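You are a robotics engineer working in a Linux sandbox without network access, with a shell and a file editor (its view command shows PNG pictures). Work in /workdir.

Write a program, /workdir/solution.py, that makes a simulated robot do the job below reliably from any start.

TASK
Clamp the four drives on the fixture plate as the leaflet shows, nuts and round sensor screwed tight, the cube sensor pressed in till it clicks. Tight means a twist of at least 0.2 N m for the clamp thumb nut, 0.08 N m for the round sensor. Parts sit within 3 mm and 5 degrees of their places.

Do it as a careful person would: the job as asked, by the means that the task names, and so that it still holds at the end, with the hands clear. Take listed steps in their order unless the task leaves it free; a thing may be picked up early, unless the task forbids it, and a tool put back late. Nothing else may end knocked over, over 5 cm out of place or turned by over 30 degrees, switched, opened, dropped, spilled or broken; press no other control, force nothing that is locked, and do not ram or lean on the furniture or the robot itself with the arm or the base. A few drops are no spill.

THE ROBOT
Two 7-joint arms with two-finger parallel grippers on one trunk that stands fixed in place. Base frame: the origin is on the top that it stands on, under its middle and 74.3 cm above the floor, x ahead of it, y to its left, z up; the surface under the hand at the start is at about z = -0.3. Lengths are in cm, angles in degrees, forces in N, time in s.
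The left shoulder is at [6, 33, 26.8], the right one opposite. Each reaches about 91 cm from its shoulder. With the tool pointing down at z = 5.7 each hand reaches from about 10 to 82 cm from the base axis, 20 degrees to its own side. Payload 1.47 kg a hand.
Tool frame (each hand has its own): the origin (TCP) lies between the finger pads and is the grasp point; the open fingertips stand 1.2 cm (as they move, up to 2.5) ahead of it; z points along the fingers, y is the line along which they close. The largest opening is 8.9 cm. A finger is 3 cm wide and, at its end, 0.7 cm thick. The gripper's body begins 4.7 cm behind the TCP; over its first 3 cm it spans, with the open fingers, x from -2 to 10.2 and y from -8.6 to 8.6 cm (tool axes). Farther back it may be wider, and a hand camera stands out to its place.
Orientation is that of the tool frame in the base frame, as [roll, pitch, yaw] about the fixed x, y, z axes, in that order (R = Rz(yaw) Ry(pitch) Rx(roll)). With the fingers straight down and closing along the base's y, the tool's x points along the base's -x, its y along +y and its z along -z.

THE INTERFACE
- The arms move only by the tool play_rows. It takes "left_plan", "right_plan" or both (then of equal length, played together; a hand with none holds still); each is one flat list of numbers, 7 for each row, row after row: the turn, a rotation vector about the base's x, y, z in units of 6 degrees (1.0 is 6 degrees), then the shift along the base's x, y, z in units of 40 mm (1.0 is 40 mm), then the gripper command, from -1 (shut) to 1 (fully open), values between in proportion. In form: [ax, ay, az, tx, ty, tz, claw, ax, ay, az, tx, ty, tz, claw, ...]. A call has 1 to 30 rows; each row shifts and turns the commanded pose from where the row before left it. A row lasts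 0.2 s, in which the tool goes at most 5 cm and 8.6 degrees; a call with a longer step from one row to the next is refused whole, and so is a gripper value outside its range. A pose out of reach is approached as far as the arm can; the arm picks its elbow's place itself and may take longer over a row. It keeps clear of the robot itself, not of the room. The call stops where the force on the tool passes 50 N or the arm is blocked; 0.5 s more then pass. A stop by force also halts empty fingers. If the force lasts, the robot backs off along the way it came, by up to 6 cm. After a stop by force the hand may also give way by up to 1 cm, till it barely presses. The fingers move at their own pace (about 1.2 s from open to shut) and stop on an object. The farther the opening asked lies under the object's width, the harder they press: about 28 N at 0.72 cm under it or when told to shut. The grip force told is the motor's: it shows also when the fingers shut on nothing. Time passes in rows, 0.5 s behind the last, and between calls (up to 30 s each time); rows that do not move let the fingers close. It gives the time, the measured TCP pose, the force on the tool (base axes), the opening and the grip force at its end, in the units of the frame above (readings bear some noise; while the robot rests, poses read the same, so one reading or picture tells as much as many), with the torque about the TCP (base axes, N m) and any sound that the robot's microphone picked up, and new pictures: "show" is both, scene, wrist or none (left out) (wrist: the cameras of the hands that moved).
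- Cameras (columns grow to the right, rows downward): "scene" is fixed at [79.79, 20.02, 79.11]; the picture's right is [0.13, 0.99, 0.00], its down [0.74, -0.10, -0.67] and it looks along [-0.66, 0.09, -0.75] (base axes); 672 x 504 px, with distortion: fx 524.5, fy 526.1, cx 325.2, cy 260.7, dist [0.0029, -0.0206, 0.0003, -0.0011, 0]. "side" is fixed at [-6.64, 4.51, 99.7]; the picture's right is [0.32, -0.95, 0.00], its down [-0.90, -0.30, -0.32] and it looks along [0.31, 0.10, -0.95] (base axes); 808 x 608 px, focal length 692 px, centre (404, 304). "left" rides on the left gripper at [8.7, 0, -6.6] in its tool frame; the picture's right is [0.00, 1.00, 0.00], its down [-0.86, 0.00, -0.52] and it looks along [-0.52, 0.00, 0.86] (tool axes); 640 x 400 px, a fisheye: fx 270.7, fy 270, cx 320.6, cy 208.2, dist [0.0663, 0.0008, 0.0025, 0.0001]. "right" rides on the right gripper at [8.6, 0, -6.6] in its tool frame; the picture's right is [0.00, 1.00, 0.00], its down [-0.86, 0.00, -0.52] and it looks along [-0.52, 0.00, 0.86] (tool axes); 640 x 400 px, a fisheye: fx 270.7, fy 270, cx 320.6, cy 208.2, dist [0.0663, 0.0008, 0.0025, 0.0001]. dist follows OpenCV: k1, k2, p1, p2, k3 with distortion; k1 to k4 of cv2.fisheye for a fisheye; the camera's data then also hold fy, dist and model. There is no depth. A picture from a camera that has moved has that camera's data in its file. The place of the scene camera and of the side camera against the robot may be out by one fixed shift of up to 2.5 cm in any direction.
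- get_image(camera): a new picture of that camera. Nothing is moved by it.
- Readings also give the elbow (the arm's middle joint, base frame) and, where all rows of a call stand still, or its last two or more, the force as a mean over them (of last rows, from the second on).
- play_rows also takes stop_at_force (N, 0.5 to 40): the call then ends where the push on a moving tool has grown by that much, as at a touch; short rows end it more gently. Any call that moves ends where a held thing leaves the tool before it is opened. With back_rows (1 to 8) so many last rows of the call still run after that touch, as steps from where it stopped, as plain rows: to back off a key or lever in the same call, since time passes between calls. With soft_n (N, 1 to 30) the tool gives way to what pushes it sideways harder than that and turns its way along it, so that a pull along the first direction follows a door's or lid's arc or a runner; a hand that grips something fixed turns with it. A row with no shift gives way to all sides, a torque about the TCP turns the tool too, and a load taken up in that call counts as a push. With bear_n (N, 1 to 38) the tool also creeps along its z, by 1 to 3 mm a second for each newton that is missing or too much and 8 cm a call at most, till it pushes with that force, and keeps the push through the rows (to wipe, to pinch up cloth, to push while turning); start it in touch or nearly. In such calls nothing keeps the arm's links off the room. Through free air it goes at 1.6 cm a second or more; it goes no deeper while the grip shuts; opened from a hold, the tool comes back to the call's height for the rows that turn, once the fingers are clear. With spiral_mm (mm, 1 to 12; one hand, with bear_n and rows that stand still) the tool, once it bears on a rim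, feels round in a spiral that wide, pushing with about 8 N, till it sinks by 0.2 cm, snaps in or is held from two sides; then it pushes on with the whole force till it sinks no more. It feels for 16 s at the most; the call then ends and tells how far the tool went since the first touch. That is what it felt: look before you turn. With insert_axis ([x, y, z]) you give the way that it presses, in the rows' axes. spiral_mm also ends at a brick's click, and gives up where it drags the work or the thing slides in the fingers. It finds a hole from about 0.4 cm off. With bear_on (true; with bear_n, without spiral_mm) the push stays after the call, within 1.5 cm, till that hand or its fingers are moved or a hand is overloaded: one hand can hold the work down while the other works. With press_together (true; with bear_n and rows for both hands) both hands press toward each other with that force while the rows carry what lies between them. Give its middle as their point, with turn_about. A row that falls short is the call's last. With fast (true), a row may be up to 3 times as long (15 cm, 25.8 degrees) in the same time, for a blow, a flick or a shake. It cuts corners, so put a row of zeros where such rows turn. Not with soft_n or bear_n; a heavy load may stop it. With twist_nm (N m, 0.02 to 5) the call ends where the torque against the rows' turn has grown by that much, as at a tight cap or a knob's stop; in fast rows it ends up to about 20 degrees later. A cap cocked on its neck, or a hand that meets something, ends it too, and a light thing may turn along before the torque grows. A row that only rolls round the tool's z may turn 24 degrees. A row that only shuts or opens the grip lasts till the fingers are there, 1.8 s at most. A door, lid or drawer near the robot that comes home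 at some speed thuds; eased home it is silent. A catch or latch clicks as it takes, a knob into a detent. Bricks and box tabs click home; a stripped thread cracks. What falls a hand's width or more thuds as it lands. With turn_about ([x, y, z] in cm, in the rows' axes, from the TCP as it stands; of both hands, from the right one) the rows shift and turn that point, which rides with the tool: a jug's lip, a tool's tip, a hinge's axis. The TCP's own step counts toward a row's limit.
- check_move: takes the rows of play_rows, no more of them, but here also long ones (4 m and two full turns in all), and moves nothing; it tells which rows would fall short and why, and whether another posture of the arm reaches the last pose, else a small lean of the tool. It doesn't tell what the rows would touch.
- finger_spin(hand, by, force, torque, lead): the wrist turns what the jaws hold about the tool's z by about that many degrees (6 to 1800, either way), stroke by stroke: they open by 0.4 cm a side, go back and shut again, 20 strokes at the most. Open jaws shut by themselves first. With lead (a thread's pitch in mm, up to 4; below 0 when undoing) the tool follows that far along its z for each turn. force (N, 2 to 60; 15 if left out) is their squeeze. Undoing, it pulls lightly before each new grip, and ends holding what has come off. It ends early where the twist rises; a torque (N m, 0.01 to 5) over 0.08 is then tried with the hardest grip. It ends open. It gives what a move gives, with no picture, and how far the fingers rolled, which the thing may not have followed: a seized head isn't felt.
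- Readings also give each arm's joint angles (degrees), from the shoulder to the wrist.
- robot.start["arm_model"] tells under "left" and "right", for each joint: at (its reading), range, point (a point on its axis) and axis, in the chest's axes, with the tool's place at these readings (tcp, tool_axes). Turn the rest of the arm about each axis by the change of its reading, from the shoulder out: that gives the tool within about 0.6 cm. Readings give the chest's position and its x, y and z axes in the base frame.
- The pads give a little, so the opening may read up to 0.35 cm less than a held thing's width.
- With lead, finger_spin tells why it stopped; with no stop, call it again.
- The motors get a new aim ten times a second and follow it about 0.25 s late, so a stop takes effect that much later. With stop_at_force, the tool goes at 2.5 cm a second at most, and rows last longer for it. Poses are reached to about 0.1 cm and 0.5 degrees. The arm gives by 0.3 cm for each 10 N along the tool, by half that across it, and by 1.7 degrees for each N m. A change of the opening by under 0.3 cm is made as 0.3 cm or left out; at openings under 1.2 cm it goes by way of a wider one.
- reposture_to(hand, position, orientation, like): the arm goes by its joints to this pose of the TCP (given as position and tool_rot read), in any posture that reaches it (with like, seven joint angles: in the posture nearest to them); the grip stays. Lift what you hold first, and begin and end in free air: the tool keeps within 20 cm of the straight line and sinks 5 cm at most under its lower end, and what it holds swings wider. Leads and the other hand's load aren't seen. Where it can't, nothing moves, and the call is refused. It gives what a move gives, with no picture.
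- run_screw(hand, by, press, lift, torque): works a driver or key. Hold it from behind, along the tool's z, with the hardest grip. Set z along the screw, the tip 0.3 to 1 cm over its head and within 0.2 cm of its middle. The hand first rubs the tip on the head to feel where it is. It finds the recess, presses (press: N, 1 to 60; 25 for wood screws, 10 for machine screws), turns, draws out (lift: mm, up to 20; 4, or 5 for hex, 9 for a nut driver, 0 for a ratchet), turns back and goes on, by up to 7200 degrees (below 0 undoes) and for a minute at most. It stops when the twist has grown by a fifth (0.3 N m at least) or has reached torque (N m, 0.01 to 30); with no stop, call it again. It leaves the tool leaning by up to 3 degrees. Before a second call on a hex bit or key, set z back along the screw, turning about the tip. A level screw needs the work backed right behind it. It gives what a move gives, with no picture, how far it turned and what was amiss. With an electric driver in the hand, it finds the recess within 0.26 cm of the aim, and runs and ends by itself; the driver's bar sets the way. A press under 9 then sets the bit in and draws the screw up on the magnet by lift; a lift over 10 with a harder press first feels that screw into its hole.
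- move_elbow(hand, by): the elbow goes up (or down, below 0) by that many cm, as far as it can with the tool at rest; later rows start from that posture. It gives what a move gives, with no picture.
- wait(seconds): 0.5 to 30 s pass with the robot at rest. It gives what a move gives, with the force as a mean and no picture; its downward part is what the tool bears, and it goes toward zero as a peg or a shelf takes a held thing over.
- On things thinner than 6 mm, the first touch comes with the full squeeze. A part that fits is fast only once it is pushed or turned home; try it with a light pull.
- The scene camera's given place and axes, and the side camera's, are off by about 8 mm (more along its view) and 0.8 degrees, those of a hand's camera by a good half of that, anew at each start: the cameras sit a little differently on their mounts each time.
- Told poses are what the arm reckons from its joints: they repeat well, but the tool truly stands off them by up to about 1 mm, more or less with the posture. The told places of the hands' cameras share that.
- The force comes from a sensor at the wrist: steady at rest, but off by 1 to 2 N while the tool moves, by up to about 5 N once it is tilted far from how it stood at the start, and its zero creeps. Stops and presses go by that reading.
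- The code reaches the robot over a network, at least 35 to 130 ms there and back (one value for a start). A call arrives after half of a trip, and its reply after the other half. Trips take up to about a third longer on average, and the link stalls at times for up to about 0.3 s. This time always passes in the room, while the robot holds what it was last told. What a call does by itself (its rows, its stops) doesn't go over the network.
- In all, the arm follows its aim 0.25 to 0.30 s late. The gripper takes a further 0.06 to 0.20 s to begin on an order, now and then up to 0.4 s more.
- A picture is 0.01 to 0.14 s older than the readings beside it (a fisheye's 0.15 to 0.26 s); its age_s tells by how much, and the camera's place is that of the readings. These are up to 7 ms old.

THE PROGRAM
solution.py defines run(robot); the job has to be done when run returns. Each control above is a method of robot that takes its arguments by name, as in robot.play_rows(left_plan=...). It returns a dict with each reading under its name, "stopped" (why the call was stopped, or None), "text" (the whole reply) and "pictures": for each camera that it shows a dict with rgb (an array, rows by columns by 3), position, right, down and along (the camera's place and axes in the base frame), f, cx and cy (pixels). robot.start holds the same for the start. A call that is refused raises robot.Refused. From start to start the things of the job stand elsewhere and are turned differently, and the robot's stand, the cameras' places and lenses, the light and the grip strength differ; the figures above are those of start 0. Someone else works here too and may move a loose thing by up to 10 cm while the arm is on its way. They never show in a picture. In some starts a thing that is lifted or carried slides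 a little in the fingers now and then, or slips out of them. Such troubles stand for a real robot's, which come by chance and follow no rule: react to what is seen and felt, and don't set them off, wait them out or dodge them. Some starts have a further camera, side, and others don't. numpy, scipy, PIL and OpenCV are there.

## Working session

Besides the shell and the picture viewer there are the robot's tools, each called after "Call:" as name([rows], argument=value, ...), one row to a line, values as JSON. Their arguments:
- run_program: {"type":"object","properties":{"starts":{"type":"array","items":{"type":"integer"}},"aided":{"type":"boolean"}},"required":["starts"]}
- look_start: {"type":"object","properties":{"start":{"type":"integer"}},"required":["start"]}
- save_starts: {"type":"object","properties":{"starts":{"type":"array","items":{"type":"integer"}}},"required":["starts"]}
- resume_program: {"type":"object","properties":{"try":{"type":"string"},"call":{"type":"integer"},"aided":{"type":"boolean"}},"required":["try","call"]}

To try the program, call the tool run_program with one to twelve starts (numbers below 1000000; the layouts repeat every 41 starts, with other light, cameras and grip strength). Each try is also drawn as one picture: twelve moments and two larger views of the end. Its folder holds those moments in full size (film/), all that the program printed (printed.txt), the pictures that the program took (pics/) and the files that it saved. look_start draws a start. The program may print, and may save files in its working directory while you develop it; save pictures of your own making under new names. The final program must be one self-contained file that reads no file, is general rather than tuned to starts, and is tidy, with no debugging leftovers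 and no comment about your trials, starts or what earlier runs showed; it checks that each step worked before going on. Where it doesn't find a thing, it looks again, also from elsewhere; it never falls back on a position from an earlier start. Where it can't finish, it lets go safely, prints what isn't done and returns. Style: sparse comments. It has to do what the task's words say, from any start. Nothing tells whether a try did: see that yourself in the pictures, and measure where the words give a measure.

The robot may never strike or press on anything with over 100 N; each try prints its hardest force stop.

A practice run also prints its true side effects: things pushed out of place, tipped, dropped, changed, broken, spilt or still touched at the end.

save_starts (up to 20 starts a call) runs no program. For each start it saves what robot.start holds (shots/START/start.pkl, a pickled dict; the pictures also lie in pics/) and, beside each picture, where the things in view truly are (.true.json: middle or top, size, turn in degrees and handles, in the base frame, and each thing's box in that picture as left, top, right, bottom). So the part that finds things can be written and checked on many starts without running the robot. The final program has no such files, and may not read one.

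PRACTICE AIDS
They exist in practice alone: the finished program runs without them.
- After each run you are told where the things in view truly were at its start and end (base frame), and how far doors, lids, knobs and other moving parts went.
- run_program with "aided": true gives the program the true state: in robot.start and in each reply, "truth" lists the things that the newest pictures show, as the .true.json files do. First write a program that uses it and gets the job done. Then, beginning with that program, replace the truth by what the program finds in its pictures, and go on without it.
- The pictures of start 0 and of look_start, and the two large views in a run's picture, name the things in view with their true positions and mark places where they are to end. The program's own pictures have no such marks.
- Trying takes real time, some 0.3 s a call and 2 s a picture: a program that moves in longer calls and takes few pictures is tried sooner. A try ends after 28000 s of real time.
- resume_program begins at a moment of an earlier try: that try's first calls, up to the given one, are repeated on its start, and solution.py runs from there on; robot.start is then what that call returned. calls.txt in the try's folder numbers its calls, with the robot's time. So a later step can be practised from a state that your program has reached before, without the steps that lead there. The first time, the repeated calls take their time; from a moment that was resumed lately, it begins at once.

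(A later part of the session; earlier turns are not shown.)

```bash
cd /workdir && cat src/c_shapes.py src/d_vision.py
```

```text
from b_arm import *  #dev


# ---------------------------------------------------------------- shapes of the parts

class Solid:
    """A convex piece between two polygons with equally many corners."""

    def __init__(self, low, high, paint, drawn="all"):
        self.low, self.high = low, high = np.asarray(low, float), np.asarray(high, float)
        self.paint, self.drawn = paint, drawn
        self.centre = np.r_[low, high].mean(0)
        self.radius = norm(np.r_[low, high] - self.centre).max()
        lid = np.cross(low[1] - low[0], low[2] - low[1])
        normals = unit(np.r_[np.cross(np.roll(low, -1, 0) - low, high - low), [lid, lid]])
        points = np.r_[low, low[:1], high[:1]]
        self.normals = normals * np.sign(((points - self.centre) * normals).sum(1))[:, None]
        self.levels = (self.normals * points).sum(1)

    def moved(self, T):
        return Solid(apply(T, self.low), apply(T, self.high), self.paint, self.drawn)

    def holds(self, P):
        return (P @ self.normals.T <= self.levels).all(1)

    def hides(self, P, eye, margin=0.0):
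        sight, away = eye - P, eye - self.centre
        hidden = (sight @ away) ** 2 > (sight ** 2).sum(1) * (away @ away - (self.radius + 2 * margin) ** 2)
        if not hidden.any():
            return hidden
        room, rate = self.levels + margin - 0.01 - P[hidden] @ self.normals.T, sight[hidden] @ self.normals.T + 1e-9
        enter = np.where(rate < 0, room / rate, 0).max(1, initial=0)
        leave = np.where(rate > 0, room / rate, 1).min(1, initial=1)
        hidden[hidden] = enter < leave
        return hidden

    def edges(self):
        n, N = len(self.low), self.normals
        for i in range(n if self.drawn else 0):
            yield self.high[i], self.high[(i + 1) % n], N[i], N[-1]
            if self.drawn != "top":
                yield self.low[i], self.high[i], N[i], N[(i - 1) % n]
            if self.drawn == "all":
                yield self.low[i], self.low[(i + 1) % n], N[i], N[-2]

    def skin(self, spacing):
        """Scattered points of the surface and their normals."""
        a, b, c, d = self.low, np.roll(self.low, -1, 0), np.roll(self.high, -1, 0), self.high
        triangles = np.concatenate([np.stack(np.broadcast_arrays(*t), 1)
                                    for t in ((a, b, c), (a, c, d), (a, b, a.mean(0)), (c, d, d.mean(0)))])
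        normals = np.r_[self.normals[:-2], self.normals[:-2], np.repeat(self.normals[-2:], len(a), 0)]
        area = np.cumsum(norm(np.cross(triangles[:, 1] - triangles[:, 0], triangles[:, 2] - triangles[:, 0]))) / 2
        index = np.searchsorted(area, np.arange(0, area[-1], spacing ** 2))
        shares = np.random.default_rng(0).dirichlet([1, 1, 1], len(index))
        return np.einsum("nk,nkj->nj", shares, triangles[index]), normals[index]


def prism(outline, z0, z1, paint, drawn="all"):
    outline = np.asarray(outline, float)
    return Solid(*(np.c_[outline, np.full(len(outline), z)] for z in (z0, z1)), paint, drawn)


def block(x0, x1, y0, y1, z0, z1, paint, drawn="all"):
    return prism([(x0, y0), (x1, y0), (x1, y1), (x0, y1)], z0, z1, paint, drawn)


def rod(radius, z0, z1, paint, drawn="all", at=(0, 0), sides=32):
    angles = np.arange(sides) * 2 * np.pi / sides
    return prism(radius * np.c_[np.cos(angles), np.sin(angles)] + at, z0, z1, paint, drawn)


def rail(axis, start, end, profile, paint):
    """A profile drawn out along x (axis 0) or y (axis 1)."""
    return Solid(*(np.insert(np.array(profile, float), axis, v, 1) for v in (start, end)), paint)


class Shape:
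    """Edge and surface samples of a part, and the coarse bodies (centre, half size, round) that bound it."""

    def __init__(self, solids, spacing, bodies=None, is_round=False):
        self.solids, self.spacing, self.is_round = solids, spacing, is_round
        self.corners = np.concatenate([np.r_[s.low, s.high] for s in solids])
        low, high = self.corners.min(0), self.corners.max(0)
        self.centre, self.half = (low + high) / 2, (high - low) / 2
        self.bodies = bodies or [(self.centre, self.half, is_round)]
        rows, paints, skins, skin_paints = [], [], [], []
        for solid in solids:
            others = [s for s in solids if s is not solid]
            for a, b, n1, n2 in solid.edges():
                count = max(1, round(norm(b - a) / spacing))
                P = a + np.outer((np.arange(count) + 0.5) / count, b - a)
                P = P[~self.seam(P, n1, n2, [s for s in others if s.paint == solid.paint])]
                rows += [(*p, *((b - a) / count), *n1, *n2) for p in P]
                paints += [solid.paint] * len(P)
            P, N = solid.skin(1.6 * spacing)
            bare = ~np.any([s.holds(P + 0.004 * N) for s in others] + [np.zeros(len(P), bool)], 0)
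            skins.append(np.c_[P, N][bare])
            skin_paints += [solid.paint] * bare.sum()
        self.points, self.steps, self.n1, self.n2 = np.split(np.array(rows), 4, 1)
        self.smooth = (self.n1 * self.n2).sum(1) > 0.9
        self.skin, self.skin_normals = np.split(np.concatenate(skins), 2, 1)
        self.paints, self.skin_paints = np.array(paints), np.array(skin_paints)

    @staticmethod
    def seam(P, n1, n2, others):
        """Where a face runs on flush into another piece, so that no edge shows."""
        def inside(offset):
            return np.any([s.holds(P + 0.02 * offset) for s in others] + [np.zeros(len(P), bool)], 0)
        return (inside(n1 - n2) | inside(n2 - n1)) & ~inside(n1 + n2)

    def hides(self, P, eye):
        hidden = np.zeros(len(P), bool)
        near = norm(np.cross(unit(eye - P), self.centre - P)) < norm(self.half)
        if near.any():
            hidden[near] = np.any([s.hides(P[near], eye) for s in self.solids], 0)
        return hidden


PLATE_TOP, STUD_X, STUD_TOP, COLLAR_TOP = 1.2, 7.2, 11.25, 1.5
BOSS, BOSS_TOP, BOSS_STUD_TOP = (7.4, -5.2), 2.4, 2.9
POCKET_Y, RIM_TOP = 4.8, 1.6
SLOTS, SLOT_FLOOR = (-3.9, -1.3, 1.3, 3.9), 0.8
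SLEEVE_SEAT, SLEEVE_LENGTH, BAR_THICKNESS, CLIP_TOP = 1.78, 7.32, 1.2, 1.6
RACK_FLOOR, BOARD_TOP, PEGS = 0.6, 0.6, ((-2.8, 6.2), (2.8, 6.2))
# The leaflet's order, toward the round sensor.
DRIVES = ("red", "yellow", "blue", "green")


def plate_shape():
    solids = [block(-9, 9, -6.8, 6.8, 0, PLATE_TOP - 0.1, "pale", "top"), rod(1.0, PLATE_TOP, BOSS_TOP, "steel", at=BOSS),
              rod(0.25, BOSS_TOP, BOSS_STUD_TOP, "steel", "", BOSS, 8)]
    bodies = [((0, 0, RIM_TOP / 2), (9, 6.8, RIM_TOP / 2), False), ((*BOSS, BOSS_TOP / 2), (1, 1, BOSS_TOP / 2), True)]
    for side in (-1, 1):
        at = (side * STUD_X, 0)
        solids += [rod(1.25, PLATE_TOP, COLLAR_TOP, "steel", at=at), rod(0.4, COLLAR_TOP, STUD_TOP, "steel", "upper", at)]
        bodies.append(((*at, STUD_TOP / 2), (0.4, 0.4, STUD_TOP / 2), True))
        for axis, length, inner in ((0, 5.75, 1.05), (1, 1.45, 5.35)):
            profile = np.array([(0, PLATE_TOP), (0.4, PLATE_TOP), (0.4, RIM_TOP), (0.15, RIM_TOP), (0, RIM_TOP - 0.15)])
            wall = rail(axis, -length, length, profile + [inner, 0], "steel")
            solids += [wall.moved(flat(0, side * POCKET_Y, 0, yaw)) for yaw in (0, 180)]
    return Shape(solids, 0.25, bodies)


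def comb_shape():
    solids = [rail(0, -5.3, 5.3, [(-1, 0), (-0.25, 0), (-0.25, 2.75), (-0.5, 3), (-1, 3)], "cream"),
              block(-5.3, 5.3, -0.25, 1, 0, SLOT_FLOOR, "cream")]
    for x in (-2.6, 0, 2.6):
        tooth = np.array([(-0.88, SLOT_FLOOR), (0.88, SLOT_FLOOR), (0.88, 2.75), (0.64, 3), (-0.64, 3), (-0.88, 2.75)])
        solids.append(rail(1, -0.25, 1, tooth + [x, 0], "cream"))
    for side in (-1, 1):
        tooth = np.array([(4.32, SLOT_FLOOR), (5.3, SLOT_FLOOR), (5.3, 3), (4.56, 3), (4.32, 2.75)])
        solids.append(rail(1, -0.25, 1, tooth * [side, 1], "cream"))
    return Shape(solids, 0.2)


def bar_shape():
    top = BAR_THICKNESS
    wall = rail(0, -1.13, 1.13, [(0.83, top), (1.13, top), (1.13, CLIP_TOP), (0.83, CLIP_TOP)], "dark")
    return Shape([block(-8.6, 8.6, -1.5, 1.5, top - 0.03, top, "pale", "top"),
                  block(-8.6, 8.6, -1.5, 1.5, 0, top - 0.03, "steel", "")]
                 + [rod(0.5, top, top + 0.005, "hole", "top", (x, 0)) for x in (-STUD_X, STUD_X)]
                 + [wall.moved(turn(Z, yaw)) for yaw in (0, 90, 180, 270)], 0.2,
                 [((0, 0, top / 2), (8.6, 1.5, top / 2), False), ((0, 0, CLIP_TOP / 2), (1.13, 1.13, CLIP_TOP / 2), False)])


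def drive_shape(paint):
    return Shape([block(-0.34, 0.34, -5, 5, 0, 7, paint), block(-0.348, -0.34, -2.8, 2.8, 1.7, 5, "label", ""),
                  block(-0.22, 0.22, 5, 5.008, 0.8, 5.2, "hole", "")], 0.25)


SHAPES = {
    "plate": plate_shape(),
    "comb": comb_shape(),
    "bar": bar_shape(),
    "sleeve": Shape([rod(0.9, 0, SLEEVE_LENGTH, "black"), rod(0.5, -0.005, SLEEVE_LENGTH + 0.005, "hole")],
                    0.15, is_round=True),
    "nut": Shape([rod(0.8, 0, 0.7, "brass"), rod(1.33, 0.7, 1.9, "brass"), rod(0.44, -0.005, 1.905, "hole")],
                 0.12, is_round=True),
    "round": Shape([rod(0.93, 0, 0.8, "olive", sides=6), rod(0.8, 0.8, 2.5, "steel"), rod(0.81, 1.25, 2.15, "maroon"),
                    Solid(rod(0.8, 2.5, 2.6, "steel").low, rod(0.7, 2.5, 2.6, "steel").high, "steel", "top"),
                    rod(0.28, 2.6, 3.1, "olive", sides=16)], 0.1, is_round=True),
    "cube": Shape([block(-0.785, 0.785, -0.785, 0.785, 0, 1.585, "purple"), rod(0.26, 1.6, 2.2, "olive", sides=16)], 0.1),
    "board": Shape([block(-5, 5, -9, 9, 0, BOARD_TOP, "dark")], 0.4,
                   [((0, 0, BOARD_TOP / 2), (5, 9, BOARD_TOP / 2), False)] + [((*p, 1.1), (0.4, 0.4, 1.1), True) for p in PEGS]),
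    "rack": Shape([block(-5.5, 5.5, -6, 6, 0, RACK_FLOOR, "dark"), block(-4.75, 4.75, -5.5, 5.5, RACK_FLOOR, 2.4, "dark", "")],
                  0.4, [((0, 0, 0.3), (5.5, 6, 0.3), False), ((0, 0, 1.2), (4.75, 5.5, 1.2), False)]),
    **{colour: drive_shape("brass" if colour == "yellow" else colour) for colour in DRIVES},
}
# What the two holders come stocked with.
STOCK = {
    "rack": [(colour, shift(x, 0, RACK_FLOOR)) for colour, x in zip(("yellow", "green", "red", "blue"), SLOTS)],
    "board": [("sleeve", shift(*peg, BOARD_TOP)) for peg in PEGS],
}
SHAPES.update({f"full {holder}": Shape(SHAPES[holder].solids + [s.moved(T) for kind, T in stock for s in SHAPES[kind].solids], 0.35)
               for holder, stock in STOCK.items()})
BOSS_SHAPE = Shape(SHAPES["plate"].solids[1:3], 0.12)

FULL_OPENING = 8.9


def tip_reach(opening):
    """How far the fingertips stand ahead of the TCP; they swing forward as they close."""
    return np.sqrt(5.5 ** 2 - (opening / 2 - 0.9) ** 2) - 3.07


def finger_solids(opening):
    y, z = opening / 2, tip_reach(opening)
    finger = [block(-1.5, 1.5, y, y + 0.7, z - 3.8, z, "dark"), block(-1.3, 1.3, y + 0.7, y + 1.35, z - 4.5, z - 1.2, "dark", ""),
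              block(-1.9, 1.9, y - 0.3, y + 6, z - 8, z - 3.7, "dark", "")]
    return finger + [s.moved(turn(Z, 180)) for s in finger]


def pads_shape(opening):
    """The fingertips, of which only the silhouette shows."""
    y, z = opening / 2, tip_reach(opening)
    finger = [block(-1.42, 1.42, y, y + 0.2, z - 3.2, z - 0.15, "dark", "upper"),
              block(-1.47, 1.47, y + 0.2, y + 0.7, z - 1.1, z - 0.11, "dark", "upper"),
              block(-1.47, 1.47, y + 0.2, y + 1.3, z - 4, z - 1.1, "dark", "")]
    shape = Shape(finger + [s.moved(turn(Z, 180)) for s in finger], 0.1)
    shape.smooth[:] = True
    return shape


def shell(low, high, spacing):
    """Points on the faces of a box."""
    axes = [np.linspace(a, b, int(np.ceil((b - a) / spacing)) + 1) for a, b in zip(low, high)]
    P = np.stack(np.meshgrid(*axes), -1).reshape(-1, 3)
    return P[(np.isclose(P, low) | np.isclose(P, high)).any(1)]


@functools.lru_cache(None)
def hand_points(openings):
    """Points on the fingers, and on the rest of the hand, in the tool frame."""
    fingers, links = [], []
    for opening in openings:
        y, z = opening / 2, tip_reach(opening)
        fingers += [shell((-1.45, y, z - 3.8), (1.45, y + 0.7, z - 0.03), 0.7),
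                    shell((-1.3, y + 1.35, z - 4.5), (1.3, y + 1.35, z - 1.2), 0.7)]
        links += [shell((-1.5, y + out, z - back), (1.5, y + out, z - back), 0.75)
                  for out, back in ((1.8, 4.5), (2.4, 5.1), (3, 5.7), (3.7, 6), (4.4, 6.3), (5.1, 6.5), (5.1, 7.5))]
    fingers, links = np.concatenate(fingers), np.concatenate(links)
    rest = [links, links * [1, -1, 1], shell((-2.2, -5.3, -8), (2.2, 5.3, -4.7), 1.1),
            shell((-4.3, -5, -16), (3.6, 5, -9), 1.5), shell((7, -1.6, -10), (10.5, 1.6, -6), 1.1),
            shell((-5.9, -1.6, -12.2), (-3.5, 1.6, -8.1), 1.2), np.linspace((3.5, 0, -11), (7, 0, -8.5), 5)]
    return np.r_[fingers, fingers * [1, -1, 1]], np.concatenate(rest)
from c_shapes import *  #dev


# ---------------------------------------------------------------- pictures

BENCH_COLOUR = np.array([110.0, 135.0, 155.0])


def paint_masks(rgb):
    """For each paint, the pixels of a white-balanced picture that may show it."""
    r, g, b = np.moveaxis(np.log(rgb + 8), -1, 0)
    warm, cool, light = r - g, b - g, rgb.max(-1)
    grey = (np.abs(warm) < 0.13) & (np.abs(cool) < 0.17) & (cool - warm < 0.19)
    dark = (light < 88) & (np.abs(warm) < 0.25) & (np.abs(cool) < 0.2) & ((cool - warm < 0.22) | (light < 50))
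    return {
        "bench": (warm < -0.07) & (cool > 0.03) & (cool < 0.27) & (cool - warm > 0.17) & (light > 55),
        "pale": grey & (light > 75),
        "cream": (warm > -0.09) & (warm < 0.15) & (cool > -0.25) & (cool - warm < 0.1) & (light > 45),
        "label": (np.abs(warm) < 0.2) & (np.abs(cool) < 0.25),
        "dark": dark,
        "black": dark & (light < 52),
        "red": (warm > 0.33) & (cool > -0.4) & (cool < 0.25),
        "maroon": (warm > 0.08) & (cool > -0.2) & (cool < warm + 0.07) & (cool < 0.35) & (light > 38),
        "olive": (warm > -0.2) & (warm < 0.42) & (cool < -0.08) & (light > 30),
        "brass": (warm > -0.06) & (warm < 0.42) & (cool < np.where(light > 200, -0.15, -0.33)) & (light > 35),
        "green": (warm < -0.2) & (cool < -0.12) & (light > 35),
        "blue": (cool > 0.3) & (warm < 0.02) & (light > 45),
        "purple": (warm > 0.1) & (cool > 0.18) & (cool > 0.8 * warm) & (light > 38),
    }


class View:
    """A picture from a hand's fisheye camera, with what of the robot stood in it."""

    def __init__(self, picture, hand):
        self.hand, self.rgb = hand, picture["rgb"]
        axes = Rotation.from_matrix(np.c_[picture["right"], picture["down"], picture["along"]]).as_matrix()
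        self.told = pose(picture["position"], axes)
        self.focal = np.array([picture["f"], picture["fy"]])
        self.middle = np.array([picture["cx"], picture["cy"]]) - 0.5
        self.bend = np.r_[1, picture["dist"]][::-1]
        self.tool, self.fingers = hand.pose, finger_solids(hand.opening)
        self.load = hand.load and (hand.load, hand.pose @ hand.held)
        self.spheres = []
        for side in (hand, hand.other):
            C, r, link = side.arm.spheres(side.joints)
            self.spheres += list(np.c_[C[0], r][(link < 5) | (side is not hand)]) + list(beads(C[0, 0], C[0, 0] - 24 * Z, 5.5, 5))

    @property
    def camera(self):
        return self.told @ self.hand.mount

    @property
    def eye(self):
        return self.camera[:3, 3]

    def image(self):
        burnt = np.clip((self.rgb.min(-1, keepdims=True) - 215.0) / 30, 0, 1)
        gains = self.hand.gains + burnt * (self.hand.gains.mean() - self.hand.gains)
        return cv2.GaussianBlur(np.float32(self.rgb * gains), (0, 0), 0.6)

    def masks(self):
        return paint_masks(self.image)

    def project(self, P):
        L = apply(inv(self.camera), P)
        aside = np.hypot(L[..., 0], L[..., 1]) + 1e-12
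        angle = np.arctan2(aside, L[..., 2])
        return L[..., :2] * (angle * np.polyval(self.bend, angle ** 2) / aside)[..., None] * self.focal + self.middle

    def rays(self, pixels):
        """Sight lines in the camera's axes."""
        v = (pixels - self.middle) / self.focal
        angle = radius = norm(v) + 1e-12
        for _ in range(15):
            angle = radius / np.polyval(self.bend, angle ** 2)
        return np.c_[v * (np.sin(angle) / radius)[:, None], np.cos(angle)]

    def frames(self, pixels):
        return (pixels > 2).all(-1) & (pixels < np.array(self.rgb.shape[1::-1]) - 3).all(-1) & (norm(pixels - self.middle) < 305)

    def lookup(self, mask, pixels):
        column, row = np.moveaxis(np.clip(pixels + 0.5, 0, np.array(mask.shape[1::-1]) - 1).astype(int), -1, 0)
        return mask[row, column]

    def sees(self, P, others=(), margin=0.0):
        """Which points lie in the picture, hidden neither by the robot nor by the given (part, pose) pairs."""
        seen, eye, back = self.frames(self.project(P)), self.eye, inv(self.tool)
        for solid in self.fingers:
            seen[seen] = ~solid.hides(apply(back, P[seen]), apply(back, eye), margin)
        sight, spheres = P[seen] - eye, np.array(self.spheres)
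        ahead = unit(sight) @ (spheres[:, :3] - eye).T
        seen[seen] = ~((ahead > 0) & (ahead < norm(sight)[:, None])
                       & (norm(spheres[:, :3] - eye) ** 2 - ahead ** 2 < spheres[:, 3] ** 2)).any(1)
        for part, T in others:
            seen[seen] = ~part.shape.hides(apply(inv(T), P[seen]), apply(inv(T), eye))
        return seen

    def open_area(self):
        """The pixels that show the room rather than the robot."""
        rows, columns = self.rgb.shape[:2]
        pixels = np.stack(np.meshgrid(np.arange(1.5, columns, 4), np.arange(1.5, rows, 4)), -1)
        area = self.frames(pixels)
        area[area] = self.sees(apply(self.camera, 80 * self.rays(pixels[area])), [self.load] if self.load else [], 0.5)
        return np.kron(area, np.ones((4, 4), bool))

    def shows(self, paints, pixels):
        """1 where a pixel shows its paint, 0 where it does not, NaN for paints that mirror or vanish."""
        shown = np.full(len(pixels), np.nan)
        for paint in set(paints) & set(self.masks):
            shown[paints == paint] = self.lookup(self.masks[paint], pixels[paints == paint])
        return shown


# ---------------------------------------------------------------- fitting a shape to pictures

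class Outline:
    """The edges of a shape that a view shows, and the picture's edges found across each of them."""

    def __init__(self, view, shape, T, others, reach):
        eye = apply(inv(T), view.eye)
        sight = unit(eye - shape.points)
        f1, f2 = (sight * shape.n1).sum(1), (sight * shape.n2).sum(1)
        rim = f1 * f2 < 0
        seen = rim | ((np.minimum(f1, f2) > 0.1) & ~shape.smooth)
        lifted = shape.points + 0.02 * unit(shape.n1 + shape.n2)
        seen[seen] = view.sees(apply(T, lifted[seen]), others)
        seen[seen] = ~shape.hides(lifted[seen], eye)
        self.count = seen.sum()
        if not self.count:
            return
        P, centre, rim = apply(T, shape.points[seen]), apply(T, shape.centre), rim[seen]
        self.pixels = pixels = view.project(P)
        slopes = np.stack([view.project(P + 0.01 * axis) - pixels for axis in (X, Y, Z)], -1) / 0.01
        along = np.einsum("nij,nj->ni", slopes, shape.steps[seen] @ T[:3, :3].T)
        across = unit(along)[:, ::-1] * [1, -1]
        rate = np.einsum("ni,nij->nj", across, slopes)
        outward = np.sign((rate * ((shape.n1 + shape.n2)[seen] @ T[:3, :3].T)).sum(1, keepdims=True))
        self.across = across = across * outward
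        self.rates = np.c_[rate, np.cross(P - centre, rate)] * outward
        self.weights = np.minimum(norm(along), 4) / 4 * np.where(rim, 1, 0.5) * np.where(shape.paints[seen] == "steel", 0.5, 1)

        span = int(np.clip(reach * norm(rate).max() + 4, 5, 45))
        spots = pixels[:, None] + np.arange(-span, span + 0.1, 0.5)[:, None] * across[:, None]
        colours = np.mean([cv2.remap(view.image, np.float32(spots + side * unit(along)[:, None]), None, cv2.INTER_CUBIC,
                                     borderMode=cv2.BORDER_REPLICATE) for side in (-1, 0, 1)], 0)
        step = norm(colours[:, 4:] - colours[:, :-4])
        before, here, after = step[:, :-2], step[:, 1:-1], step[:, 2:]
        contrast = np.where((here > before) & (here >= after), here / (norm(colours[:, 3:-3]) + 60), 0)
        best = np.argsort(-contrast, 1)[:, :3 + span // 3]
        before, here, after, contrast = (np.take_along_axis(a, best, 1) for a in (before, here, after, contrast))
        self.offsets = (best + 3 + np.clip((after - before) / (4 * here - 2 * before - 2 * after + 1e-6), -1, 1)) / 2 - span
        inside = pixels[:, None] + (self.offsets - 1.6)[..., None] * across[:, None]
        wrong = view.shows(np.repeat(shape.paints[seen], best.shape[1]), inside.reshape(-1, 2)).reshape(best.shape) == 0
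        self.trust = contrast ** 2 / (contrast ** 2 + 0.07 ** 2) * np.where(wrong, 0.35, 1) * (0.7 + np.minimum(contrast, 0.3))

    def agreement(self, x, blur):
        return self.trust * np.exp(-0.5 * ((self.offsets - (self.rates @ x)[:, None]) / blur) ** 2)

    def votes(self, moves, blur):
        """How well the edges agree after each of many small moves."""
        grid = np.arange(-46, 47)
        table = (self.trust[..., None] * np.exp(-0.5 * ((self.offsets[..., None] - grid) / blur) ** 2)).max(1)
        index = np.clip(np.float32(self.rates) @ np.float32(moves.T) + 46.5, 0, 92).astype(np.intp)
        return self.weights @ np.take_along_axis(table, index, 1)


class Fit:
    """A shape's pose refined on pictures. `spread` has the expected errors as columns of shift and turn."""

    def __init__(self, views, shape, T, spread, others=()):
        self.pose, self.edges, self.paint, self.evidence, self.total = T, 0.0, 0.0, 0.0, 0.0
        sizes = norm(spread[:3].T) + norm(spread[3:].T) * shape.half.max()
        used = np.zeros(len(sizes))
        for stage, (reach, blurs) in enumerate(((2.5 * sizes.max(), (2.5, 2, 1.5)), (0.1, (2, 1.4, 1, 1)), (0, (1, 0.7, 0.7)))):
            self.outlines = outlines = [o for o in (Outline(v, shape, self.pose, others, reach) for v in views) if o.count]
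            if not outlines:
                return
            u = np.zeros(len(sizes))
            if stage == 0:
                tries = np.random.default_rng(0).normal(0, 1, (1200, len(u))) * np.linspace(0, 1.6, 1200)[:, None]
                tries *= sizes > 0.25 * sizes.max()
                votes = sum(o.votes(tries @ spread.T, 1.8) for o in outlines)
                u = tries[np.argmax(votes * (1 - 0.012 * (tries ** 2).sum(1)))]
            for blur in np.repeat(blurs, 2):
                H, g = np.eye(len(u)), -used
                for o in outlines:
                    share = o.agreement(spread @ u, blur)
                    share = share / (share.sum(1, keepdims=True) + 0.15) * o.weights[:, None] / blur ** 2
                    J = o.rates @ spread
                    H, g = H + J.T @ (J * share.sum(1, keepdims=True)), g + J.T @ (share * o.offsets).sum(1)
                u = np.linalg.solve(H, g)
            used = used + u
            self.pose = about(apply(self.pose, shape.centre), twist(spread @ u)) @ self.pose
        self.evidence = sum(o.weights.sum() for o in outlines)
        self.edges = sum(o.weights @ o.agreement(spread @ u, 1.0).max(1) for o in outlines) / self.evidence
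        right, area = painted(views, shape, self.pose, others)
        if area.any():
            self.paint = np.exp(np.average(np.log((right + 0.05 * area + 0.2) / (1.05 * area + 0.7)), weights=np.sqrt(area)))
        self.total = (self.edges - 0.3) * self.evidence + 0.5 * (right - 0.3 * area).sum()

    @property
    def score(self):
        return self.edges * self.paint


def painted(views, shape, T, others):
    """For each paint, how much of its surface is seen in the right colour, and how much is seen at all."""
    colours = shape.skin_paints
    right, area = np.zeros((2, len(colours)))
    for view in views:
        eye = apply(inv(T), view.eye)
        lifted = shape.skin + 0.02 * shape.skin_normals
        facing = (unit(eye - shape.skin) * shape.skin_normals).sum(1)
        seen = (facing > 0.25) & np.isin(colours, list(view.masks))
        seen[seen] = view.sees(apply(T, lifted[seen]), others)
        seen[seen] = ~shape.hides(lifted[seen], eye)
        area[seen] += facing[seen] ** 2
        right[seen] += facing[seen] ** 2 * view.shows(colours[seen], view.project(apply(T, shape.skin[seen])))
    return np.array([(right[colours == colour].sum(), area[colours == colour].sum()) for colour in set(colours)]).T


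def leeway(aside, up, tilt, yaw, axes=np.eye(3)):
    """A spread for Fit, from cm and degrees."""
    return np.kron(np.eye(2), axes) * np.r_[np.broadcast_to(aside, 2), up, np.radians(np.r_[np.broadcast_to(tilt, 2), yaw])]


# ---------------------------------------------------------------- calibrating the hand cameras

def balance_white(views):
    """Gains that give the bench its usual colour."""
    pixels = np.concatenate([cv2.blur(v.rgb, (5, 5))[v.open_area][::23] for v in views]).astype(float)
    r, g, b = np.log(pixels + 8).T
    bench = (b - r > 0.1) & (b - r < 0.8) & (np.abs(b - g - 0.4 * (b - r)) < 0.1) & (pixels[:, 1] > 75)
    tint = b - r
    counts, bins = np.histogram(tint[bench], np.arange(0.1, 0.8, 0.01))
    counts = ndimage.gaussian_filter1d(counts.astype(float), 2.0)
    peaks = np.flatnonzero((counts == ndimage.maximum_filter1d(counts, 9)) & (counts > 0.2 * counts.max()))
    return BENCH_COLOUR / np.median(pixels[bench & (np.abs(tint - bins[peaks[-1]]) < 0.05)], 0)


def match_views(views):
    """Spots seen in two views: both views' numbers and both sight lines."""
    sift, spots = cv2.SIFT_create(1500, contrastThreshold=0.012, enable_precise_upscale=True), []
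    for view in views:
        mask = cv2.erode(np.uint8(view.open_area), np.ones((17, 17)))
        keys, looks = sift.detectAndCompute(cv2.cvtColor(view.rgb, cv2.COLOR_RGB2GRAY), mask)
        small = np.array([k.size < 8 for k in keys])
        spots.append((view.rays(np.array([k.pt for k in keys]))[small], np.sqrt(looks / looks.sum(1, keepdims=True))[small]))
    matches = []
    for i, j in itertools.combinations(range(len(views)), 2):
        (a, looks_a), (b, looks_b) = spots[i], spots[j]
        planes = unit(np.cross(a @ views[i].told[:3, :3].T, views[j].eye - views[i].eye))
        alike = np.where(np.abs(planes @ views[j].told[:3, :3] @ b.T) < 0.07, looks_a @ looks_b.T, 0)
        best, (second, first) = alike.argmax(1), np.partition(alike, -2, 1)[:, -2:].T
        good = (alike.argmax(0)[best] == np.arange(len(a))) & (first > 0.9) & (1 - first < 0.55 * (1 - second))
        matches += [(i, j, *a[k], *b[best[k]]) for k in np.flatnonzero(good)]
    matches = np.array(matches)
    return matches[:, :2].T.astype(int), np.stack([matches[:, 2:5], matches[:, 5:]])


def adjust_mounts(views, numbers, rays, anchors):
    """Sets each camera's place on its hand so that matched sight lines meet.

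    `anchors` has for each hand a point, in the told and in the true camera's axes.
    """
    hands = list(dict.fromkeys(v.hand for v in views))
    owner, told = np.array([hands.index(v.hand) for v in views]), np.array([v.told for v in views])
    prior = np.array([0.3, 0.3, 0.7, 0.007, 0.007, 0.007] * len(hands) + ([0.04] * 3 + [0.0006] * 3) * len(views))
    x, rows = np.zeros(len(prior)), np.arange(numbers.shape[1])

    def lines(nudge):
        moves = x.reshape(-1, 6)
        C = (told @ [twist(m + nudge) for m in moves[owner] + moves[len(hands):]])[numbers]
        return list(zip(C[..., :3, 3], np.einsum("snij,snj->sni", C[..., :3, :3], rays)))

    def miss(first, second):
        na, nb = np.cross(second[0] - first[0], first[1]), np.cross(second[0] - first[0], second[1])
        return (na * second[1]).sum(1) / np.hypot(norm(na), norm(nb)) * views[0].focal[0]

    for blur in (8, 4, 2, 1, 0.6, 0.4, 0.4, 0.4):
        first, second = lines(0)
        errors, J = miss(first, second), np.zeros((len(rows), len(x)))
        for k, nudge in enumerate(np.eye(6) * 1e-5):
            moved = lines(nudge)
            for view, changed in zip(numbers, (miss(moved[0], second), miss(first, moved[1]))):
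                for slot in (owner[view], len(hands) + view):
                    J[rows, 6 * slot + k] += (changed - errors) / 1e-5
        weights = 1 / (1 + (errors / blur) ** 2) ** 2 / blur ** 2
        H, g = J.T @ (J * weights[:, None]) + np.diag(prior ** -2), J.T @ (weights * errors) + x / prior ** 2
        for hand, (given, seen) in anchors.items():
            own = slice(6 * hands.index(hand), 6 * hands.index(hand) + 6)
            A = np.c_[np.eye(3), np.cross(np.eye(3), seen).T] / 0.015
            H[own, own] += A.T @ A
            g[own] += A.T @ (apply(twist(x[own]), seen) - given) / 0.015
        x -= np.linalg.solve(H, g)
    for hand, move in zip(hands, x.reshape(-1, 6)):
        hand.mount = twist(move)


def calibrate(views):
    """Finds both cameras' colour gains and true places."""
    numbers, rays = match_views(views)
    adjust_mounts(views, numbers, rays, {})
    anchors = {}
    for hand in {v.hand for v in views}:
        own = [v for v in views if v.hand is hand]
        hand.gains = balance_white(own)
        still = copy.copy(own[-1])
        still.rgb, still.fingers = np.mean([v.rgb for v in own], 0), []
        found = Fit([still], pads_shape(hand.opening), still.tool, leeway(0.15, 0.35, 0.1, 0.1, still.tool[:3, :3]))
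        if found.edges > 0.6:
            anchors[hand] = (inv(still.told) @ still.tool)[:3, 3], (inv(still.camera) @ found.pose)[:3, 3]
    adjust_mounts(views, numbers, rays, anchors)
```

```bash
cd /workdir && cat src/f_world.py src/g_motion.py
```

```text
from d_vision import *  #dev


# ---------------------------------------------------------------- what stands where

class Part:
    def __init__(self, kind, name):
        self.kind, self.name, self.shape = kind, name, SHAPES[kind]
        self.pose = self.last_seen = None

    def lay(self, T):
        """Notes the pose; a round part that lies has its y up, and a sleeve that stands has its z up."""
        up = T[2, :3]
        if self.shape.is_round and abs(up[2]) < 0.7:
            T = T @ turn(Z, -np.degrees(np.arctan2(up[0], up[1])))
        elif self.kind == "sleeve" and up[2] < 0:
            T = T @ about(self.shape.centre, DOWN)
        self.pose = T
        self.last_seen = self.centre

    @property
    def centre(self):
        return apply(self.pose, self.shape.centre)

    def distance(self, P):
        local = apply(inv(self.pose), P)
        return np.min([body_distance(local - centre, half, is_round) for centre, half, is_round in self.shape.bodies], 0)


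def body_distance(P, half, is_round):
    excess = np.abs(P) - half
    if is_round:
        excess = np.stack([np.hypot(P[..., 0], P[..., 1]) - half[0], excess[..., 2]], -1)
    return norm(np.maximum(excess, 0)) + np.minimum(excess.max(-1), 0)


# The bench is mapped on a grid; rows run along x and columns along y.
CELL = 0.4
GRID_LOW = np.array([-6.0, -36.0])
GRID = np.stack(np.meshgrid(np.arange(-6, 66, CELL), np.arange(-36, 96, CELL), indexing="ij"), -1)
HOLDER_FLOORS = {"sleeve": BOARD_TOP, **dict.fromkeys(DRIVES, RACK_FLOOR)}
CLUTTER_HEIGHT, LEAFLET_HEIGHT, LEAFLET_LEAN, LEAFLET_NEAREST = 4.0, 26.5, np.radians(30), 40.0
# The robot's mast and the feet of its arms: pose, half size, round.
ROBOT_BODIES = [(shift(0, 0, 4), (5.6, 5.6, 4.5), True), (shift(-1.8, 0, 9.8), (9.4, 2.8, 1.5), False),
                (shift(0, 0, 11) @ turn(Y, -15.3) @ shift(z=40), (2.4, 2.4, 40), True),
                (shift(-15, 0, 85), (12, 16, 14), False)]
for _y in (-33, 33):
    ROBOT_BODIES += [(shift(6, _y, 11), (5.2, 5.2, 11), True), (shift(5, _y, 0), (8.5, 6.5, 1.2), False)]


class World:
    """The known parts, the leaflets, and a map of whatever else stands on the bench."""

    def __init__(self):
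        self.parts = []
        self.level = -0.5
        self.leaflets = (LEAFLET_NEAREST - GRID[..., 0]) * np.cos(LEAFLET_LEAN)
        self.bench = self.clutter = self.bare = None

    def placed(self, without=()):
        return [p for p in self.parts if p.pose is not None and p not in without]

    def around(self, part):
        return [(p, p.pose) for p in self.placed([part])]

    @staticmethod
    def robot_distance(P):
        return np.min([body_distance(apply(inv(T), P), half, r) for T, half, r in ROBOT_BODIES], 0)

    def leaflet_distance(self, P):
        height = P[..., 2] - self.level
        feet = P - height[..., None] * np.tan(LEAFLET_LEAN) * X
        return np.maximum(on_map(self.leaflets, feet), height - LEAFLET_HEIGHT)

    def part_distance(self, P, without=(), within=6.0):
        d = np.full(P.shape[:-1], within)
        for part in self.placed(without):
            close = norm(P - part.centre) < norm(part.shape.half) + within
            if close.any():
                d[close] = np.minimum(d[close], part.distance(P[close]))
        return d

    def distance(self, P, without=(), within=6.0):
        """From points to the nearest thing on the bench; exact only up to `within`."""
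        height, d = P[..., 2] - self.level, self.leaflet_distance(P)
        if self.clutter is None:
            return np.minimum(d, height - STUD_TOP - 1)
        low = height < STUD_TOP + 2 + within
        clutter = np.maximum(on_map(self.clutter, P[low]), height[low] - CLUTTER_HEIGHT)
        d[low] = np.min([d[low], clutter, self.part_distance(P[low], without, within)], 0)
        return d

    def supports(self, part, T):
        """Whether a part in this pose rests on the bench or on another part."""
        P = apply(T, part.shape.skin)
        if self.part_distance(P.mean(0)[None], [p for p in self.parts if p is part or p.kind == "plate"])[0] < 0.1:
            return False
        low = P[P[:, 2] < P[:, 2].mean()]
        height = low[:, 2].min() - self.level
        return (part.kind == "plate" or -0.4 < height < 0.4 + HOLDER_FLOORS.get(part.kind, 0)
                or height > 0 and self.part_distance(low, [part]).min() < 0.3)


def on_map(values, P):
    return ndimage.map_coordinates(values, np.moveaxis((P[..., :2] - GRID_LOW) / CELL, -1, 0), order=1, mode="nearest")
from f_world import *  #dev


# ---------------------------------------------------------------- moving the arms

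PARKED = np.array([-75.0, -35, 0, 110, 0, 105, 0])


class Trouble(Exception):
    """A step did not go as planned."""


class NoWay(Trouble):
    """An arm cannot get to a pose."""


class Hand:
    """One arm with its gripper and camera."""

    def __init__(self, robot, name, readings, world):
        self.robot, self.name, self.readings, self.world = robot, name, readings, world
        self.arm = Arm(robot.start["arm_model"][name], np.array(robot.start["chest position"]))
        self.other = None
        self.aim, self.asked = self.pose, FULL_OPENING
        self.mount, self.gains = np.eye(4), np.ones(3)
        self.load = self.held = self.load_width = None
        self.heard = ""

    def read(self, key):
        return np.array(self.readings[f"{self.name}_{key}"], float)

    @property
    def pose(self):
        return pose(self.read("position"), Rotation.from_euler("xyz", self.read("tool_rot"), degrees=True).as_matrix())

    @property
    def joints(self):
        return self.read("joint angles")

    @property
    def opening(self):
        return float(self.read("gripper_width"))

    def call(self, control, **arguments):
        reply = getattr(self.robot, control)(**arguments)
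        self.readings.update(reply)
        self.heard += "".join(line for line in reply["text"].splitlines() if line.startswith("heard"))
        return reply

    def check_load(self):
        if self.load and self.opening < self.load_width - 0.3:
            part, self.load = self.load, None
            part.last_seen = apply(self.pose @ self.held, part.shape.centre)
            raise Trouble(f"the {part.name} slipped out of the fingers")

    def play(self, T, count, **options):
        """Moves the commanded pose to T in so many rows; tells whether the move ran to its end."""
        start, way = self.aim, (T - self.aim)[:3, 3]
        degrees = Rotation.from_matrix(T[:3, :3] @ start[:3, :3].T).as_rotvec(degrees=True)
        row = np.r_[degrees / 6 / count, way / 4 / count, np.clip(2 * self.asked / FULL_OPENING - 1, -1, 1)].tolist()
        for first in range(0, count, 30):
            if self.call("play_rows", **{f"{self.name}_plan": row * min(30, count - first)}, **options)["stopped"]:
                share = np.clip((self.pose - start)[:3, 3] @ way / (way @ way + 1e-9), -0.2, 1)
                reached = pose(start[:3, 3] + share * way, blend(start, T, share)[:3, :3])
                self.aim = reached if gap(reached, self.pose)[0] < 0.3 else self.pose
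                break
        else:
            self.aim = T
        self.check_load()
        return self.aim is T

    def line(self, T, speed=15.0, **options):
        distance, angle = gap(self.aim, T)
        return self.play(T, int(max(angle / 8, distance / (0.2 * speed))) + 1, **options)

    def feel(self, T, force=5.0, speed=2.5):
        """Goes straight toward a pose and stops at a touch; tells whether it got there."""
        return self.line(T, speed, stop_at_force=force)

    def grip(self, opening):
        self.asked = min(opening, FULL_OPENING)
        self.play(self.aim, 1)

    def rest(self):
        self.call("wait", seconds=0.5)
        self.check_load()
        return self.read("wrist_force")

    def look(self):
        self.rest()
        return View(self.call("get_image", camera=self.name)["pictures"][self.name], self)

    def clearance(self, Q, in_transit=False):
        """The least room round the arm in each posture; in transit the hand and its load count in full."""
        C, r, link = self.arm.spheres(Q)
        if in_transit:
            extra = beads((0, -self.opening / 2, 0), (0, self.opening / 2, 0), 2.5, 2)
            if self.load is not None:
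                shape = self.load.shape
                P = apply(self.held, shell(shape.centre - shape.half, shape.centre + shape.half, 3.0))
                extra = np.r_[extra, np.c_[P, np.full(len(P), 0.5)]]
            R, p = self.arm.frames(Q)
            C = np.concatenate([C, extra[:, :3] @ R[7].transpose(0, 2, 1) + p[7][:, None]], 1)
            r, link = np.r_[r, extra[:, 3]], np.r_[link, np.full(len(extra), 8)]

        def between(mine, centres, radii):
            return (norm(C[:, mine, None] - centres[:, None]) - r[mine, None] - radii).min((1, 2))

        out = (link >= 2) & ((link < 7) | in_transit)
        P = C[:, out]
        room = np.minimum(np.minimum(self.world.distance(P), P[..., 2] - self.world.level), self.world.robot_distance(P))
        far, far_radii, _ = self.other.arm.spheres(self.other.joints if in_transit else PARKED)
        return np.min([(room - r[out]).min(1), between(link >= 2, far, far_radii) - 1.5,
                       between(link >= 4, C[:, link <= 1], r[link <= 1]) + 0.5,
                       between(link >= 7, C[:, (link == 2) | (link == 3)], r[(link == 2) | (link == 3)])], 0)

    def strain(self, Q):
        """How poor each posture is; infinite where it cannot be used."""
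        room, slack = self.clearance(Q), self.arm.slack(Q)
        cost = (2 * np.maximum(0, 4.5 - room) ** 2 + (np.maximum(0, 1 - slack / 25) ** 2).sum(1) * 8
                + (Q[:, 2] / 70) ** 2 + (Q[:, 4] / 90) ** 2 + 10 * np.maximum(0, 1 - np.abs(Q[:, 5]) / 25) ** 2
                + np.maximum(0, (55 - Q[:, 3]) / 8) ** 2)
        return np.where((room > 1.2) & (slack.min(1) > 3), cost, np.inf)

    def postures(self, poses, start=None):
        """Postures at the first pose from which straight moves lead through the others, and their strain."""
        first = self.arm.solve(poses[0]) if start is None else np.array([start])
        if start is None and len(first):
            strain = self.strain(first)
            first = first[np.argsort(strain)[:min(30, np.isfinite(strain).sum())]]
        if not len(first):
            return first, np.zeros(0)
        Q, passed, reached = first, [first], np.ones(len(first), bool)
        for A, B in zip(poses, poses[1:]):
            distance, angle = gap(A, B)
            count = int(max(distance / 5, angle / 15)) + 1
            for i in range(count):
                Q, ok = self.arm.follow(Q, blend(A, B, (i + 1) / count))
                reached &= ok
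                passed.append(Q)
        strain = np.where(reached, self.strain(np.concatenate(passed)).reshape(len(passed), -1).max(0), np.inf)
        return first[np.isfinite(strain)], strain[np.isfinite(strain)]

    def route(self, goal):
        """Postures through which the joints can go straight to a goal, or None."""
        start = self.joints
        need = min(1.5, self.clearance(np.array([start, goal]), True).min() - 0.3)

        def free(a, b):
            return self.clearance(np.linspace(a, b, int(np.abs(a - b).max() / 3) + 3), True).min() > need

        if free(start, goal):
            return [goal]
        rng = np.random.default_rng(0)
        vias = start + rng.uniform(0, 1, (400, 1)) * (goal - start) + rng.normal(0, 1, (400, 7)) * rng.uniform(5, 50, (400, 1))
        vias = vias[(self.arm.slack(vias).min(1) > 8) & (self.clearance(vias, True) > 4)]
        vias = vias[np.argsort(norm(vias - start) + norm(vias - goal))][:80]
        outs, ins = [], []
        for via in vias:
            leaves, arrives = free(start, via), free(via, goal)
            if leaves and arrives:
                return [via, goal]
            outs += [via] * int(leaves)
            ins += [via] * int(arrives)
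        return next(([a, b, goal] for a, b in itertools.product(outs[:10], ins[:10]) if free(a, b)), None)

    def reposture(self, q):
        """Goes to a posture, in legs short enough for the tool to keep near a straight line."""
        path = self.arm.frames(np.linspace(self.joints, q, 15))[1][7]
        if norm(path - np.linspace(path[0], path[-1], 15)).max() > 16 or path[:, 2].min() < path[[0, -1], 2].min() - 3.5:
            return self.reposture((self.joints + q) / 2) and self.reposture(q)
        T = self.arm.forward(q)
        angles = Rotation.from_matrix(T[:3, :3]).as_euler("xyz", degrees=True)
        try:
            self.call("reposture_to", hand=self.name, position=T[:3, 3].tolist(), orientation=angles.tolist(), like=q.tolist())
        except self.robot.Refused:
            return False
        arrived = gap(T, self.pose)[0] < 0.4
        self.aim = T if arrived else self.pose
        self.check_load()
        return arrived and np.abs(self.joints - q).max() < 15

    def travel(self, poses):
        """Goes through free air to the first pose, in a posture that suits the straight moves through the others."""
        self.other.park()
        Q, strain = self.postures(poses)
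        for _ in range(5):
            if not len(Q):
                break
            best = Q[np.argmin(strain + np.abs(Q - self.joints).max(1) / 60)]
            route = self.route(best)
            if route and all(self.reposture(q) for q in route):
                return
            unlike = np.abs(Q - best).max(1) > 15
            Q, strain = Q[unlike], strain[unlike]
        raise NoWay(f"the {self.name} arm finds no way to {poses[0][:3, 3].round()}")

    def park(self):
        """Swings the arm out to its own side, clear of the work."""
        goal = np.r_[PARKED[:6], np.clip(self.joints[6], -100, 100)]
        if np.abs(self.joints - goal).max() > 15:
            route = self.route(goal)
            if not (route and all(self.reposture(q) for q in route)):
                raise NoWay(f"the {self.name} arm cannot leave the work")
```

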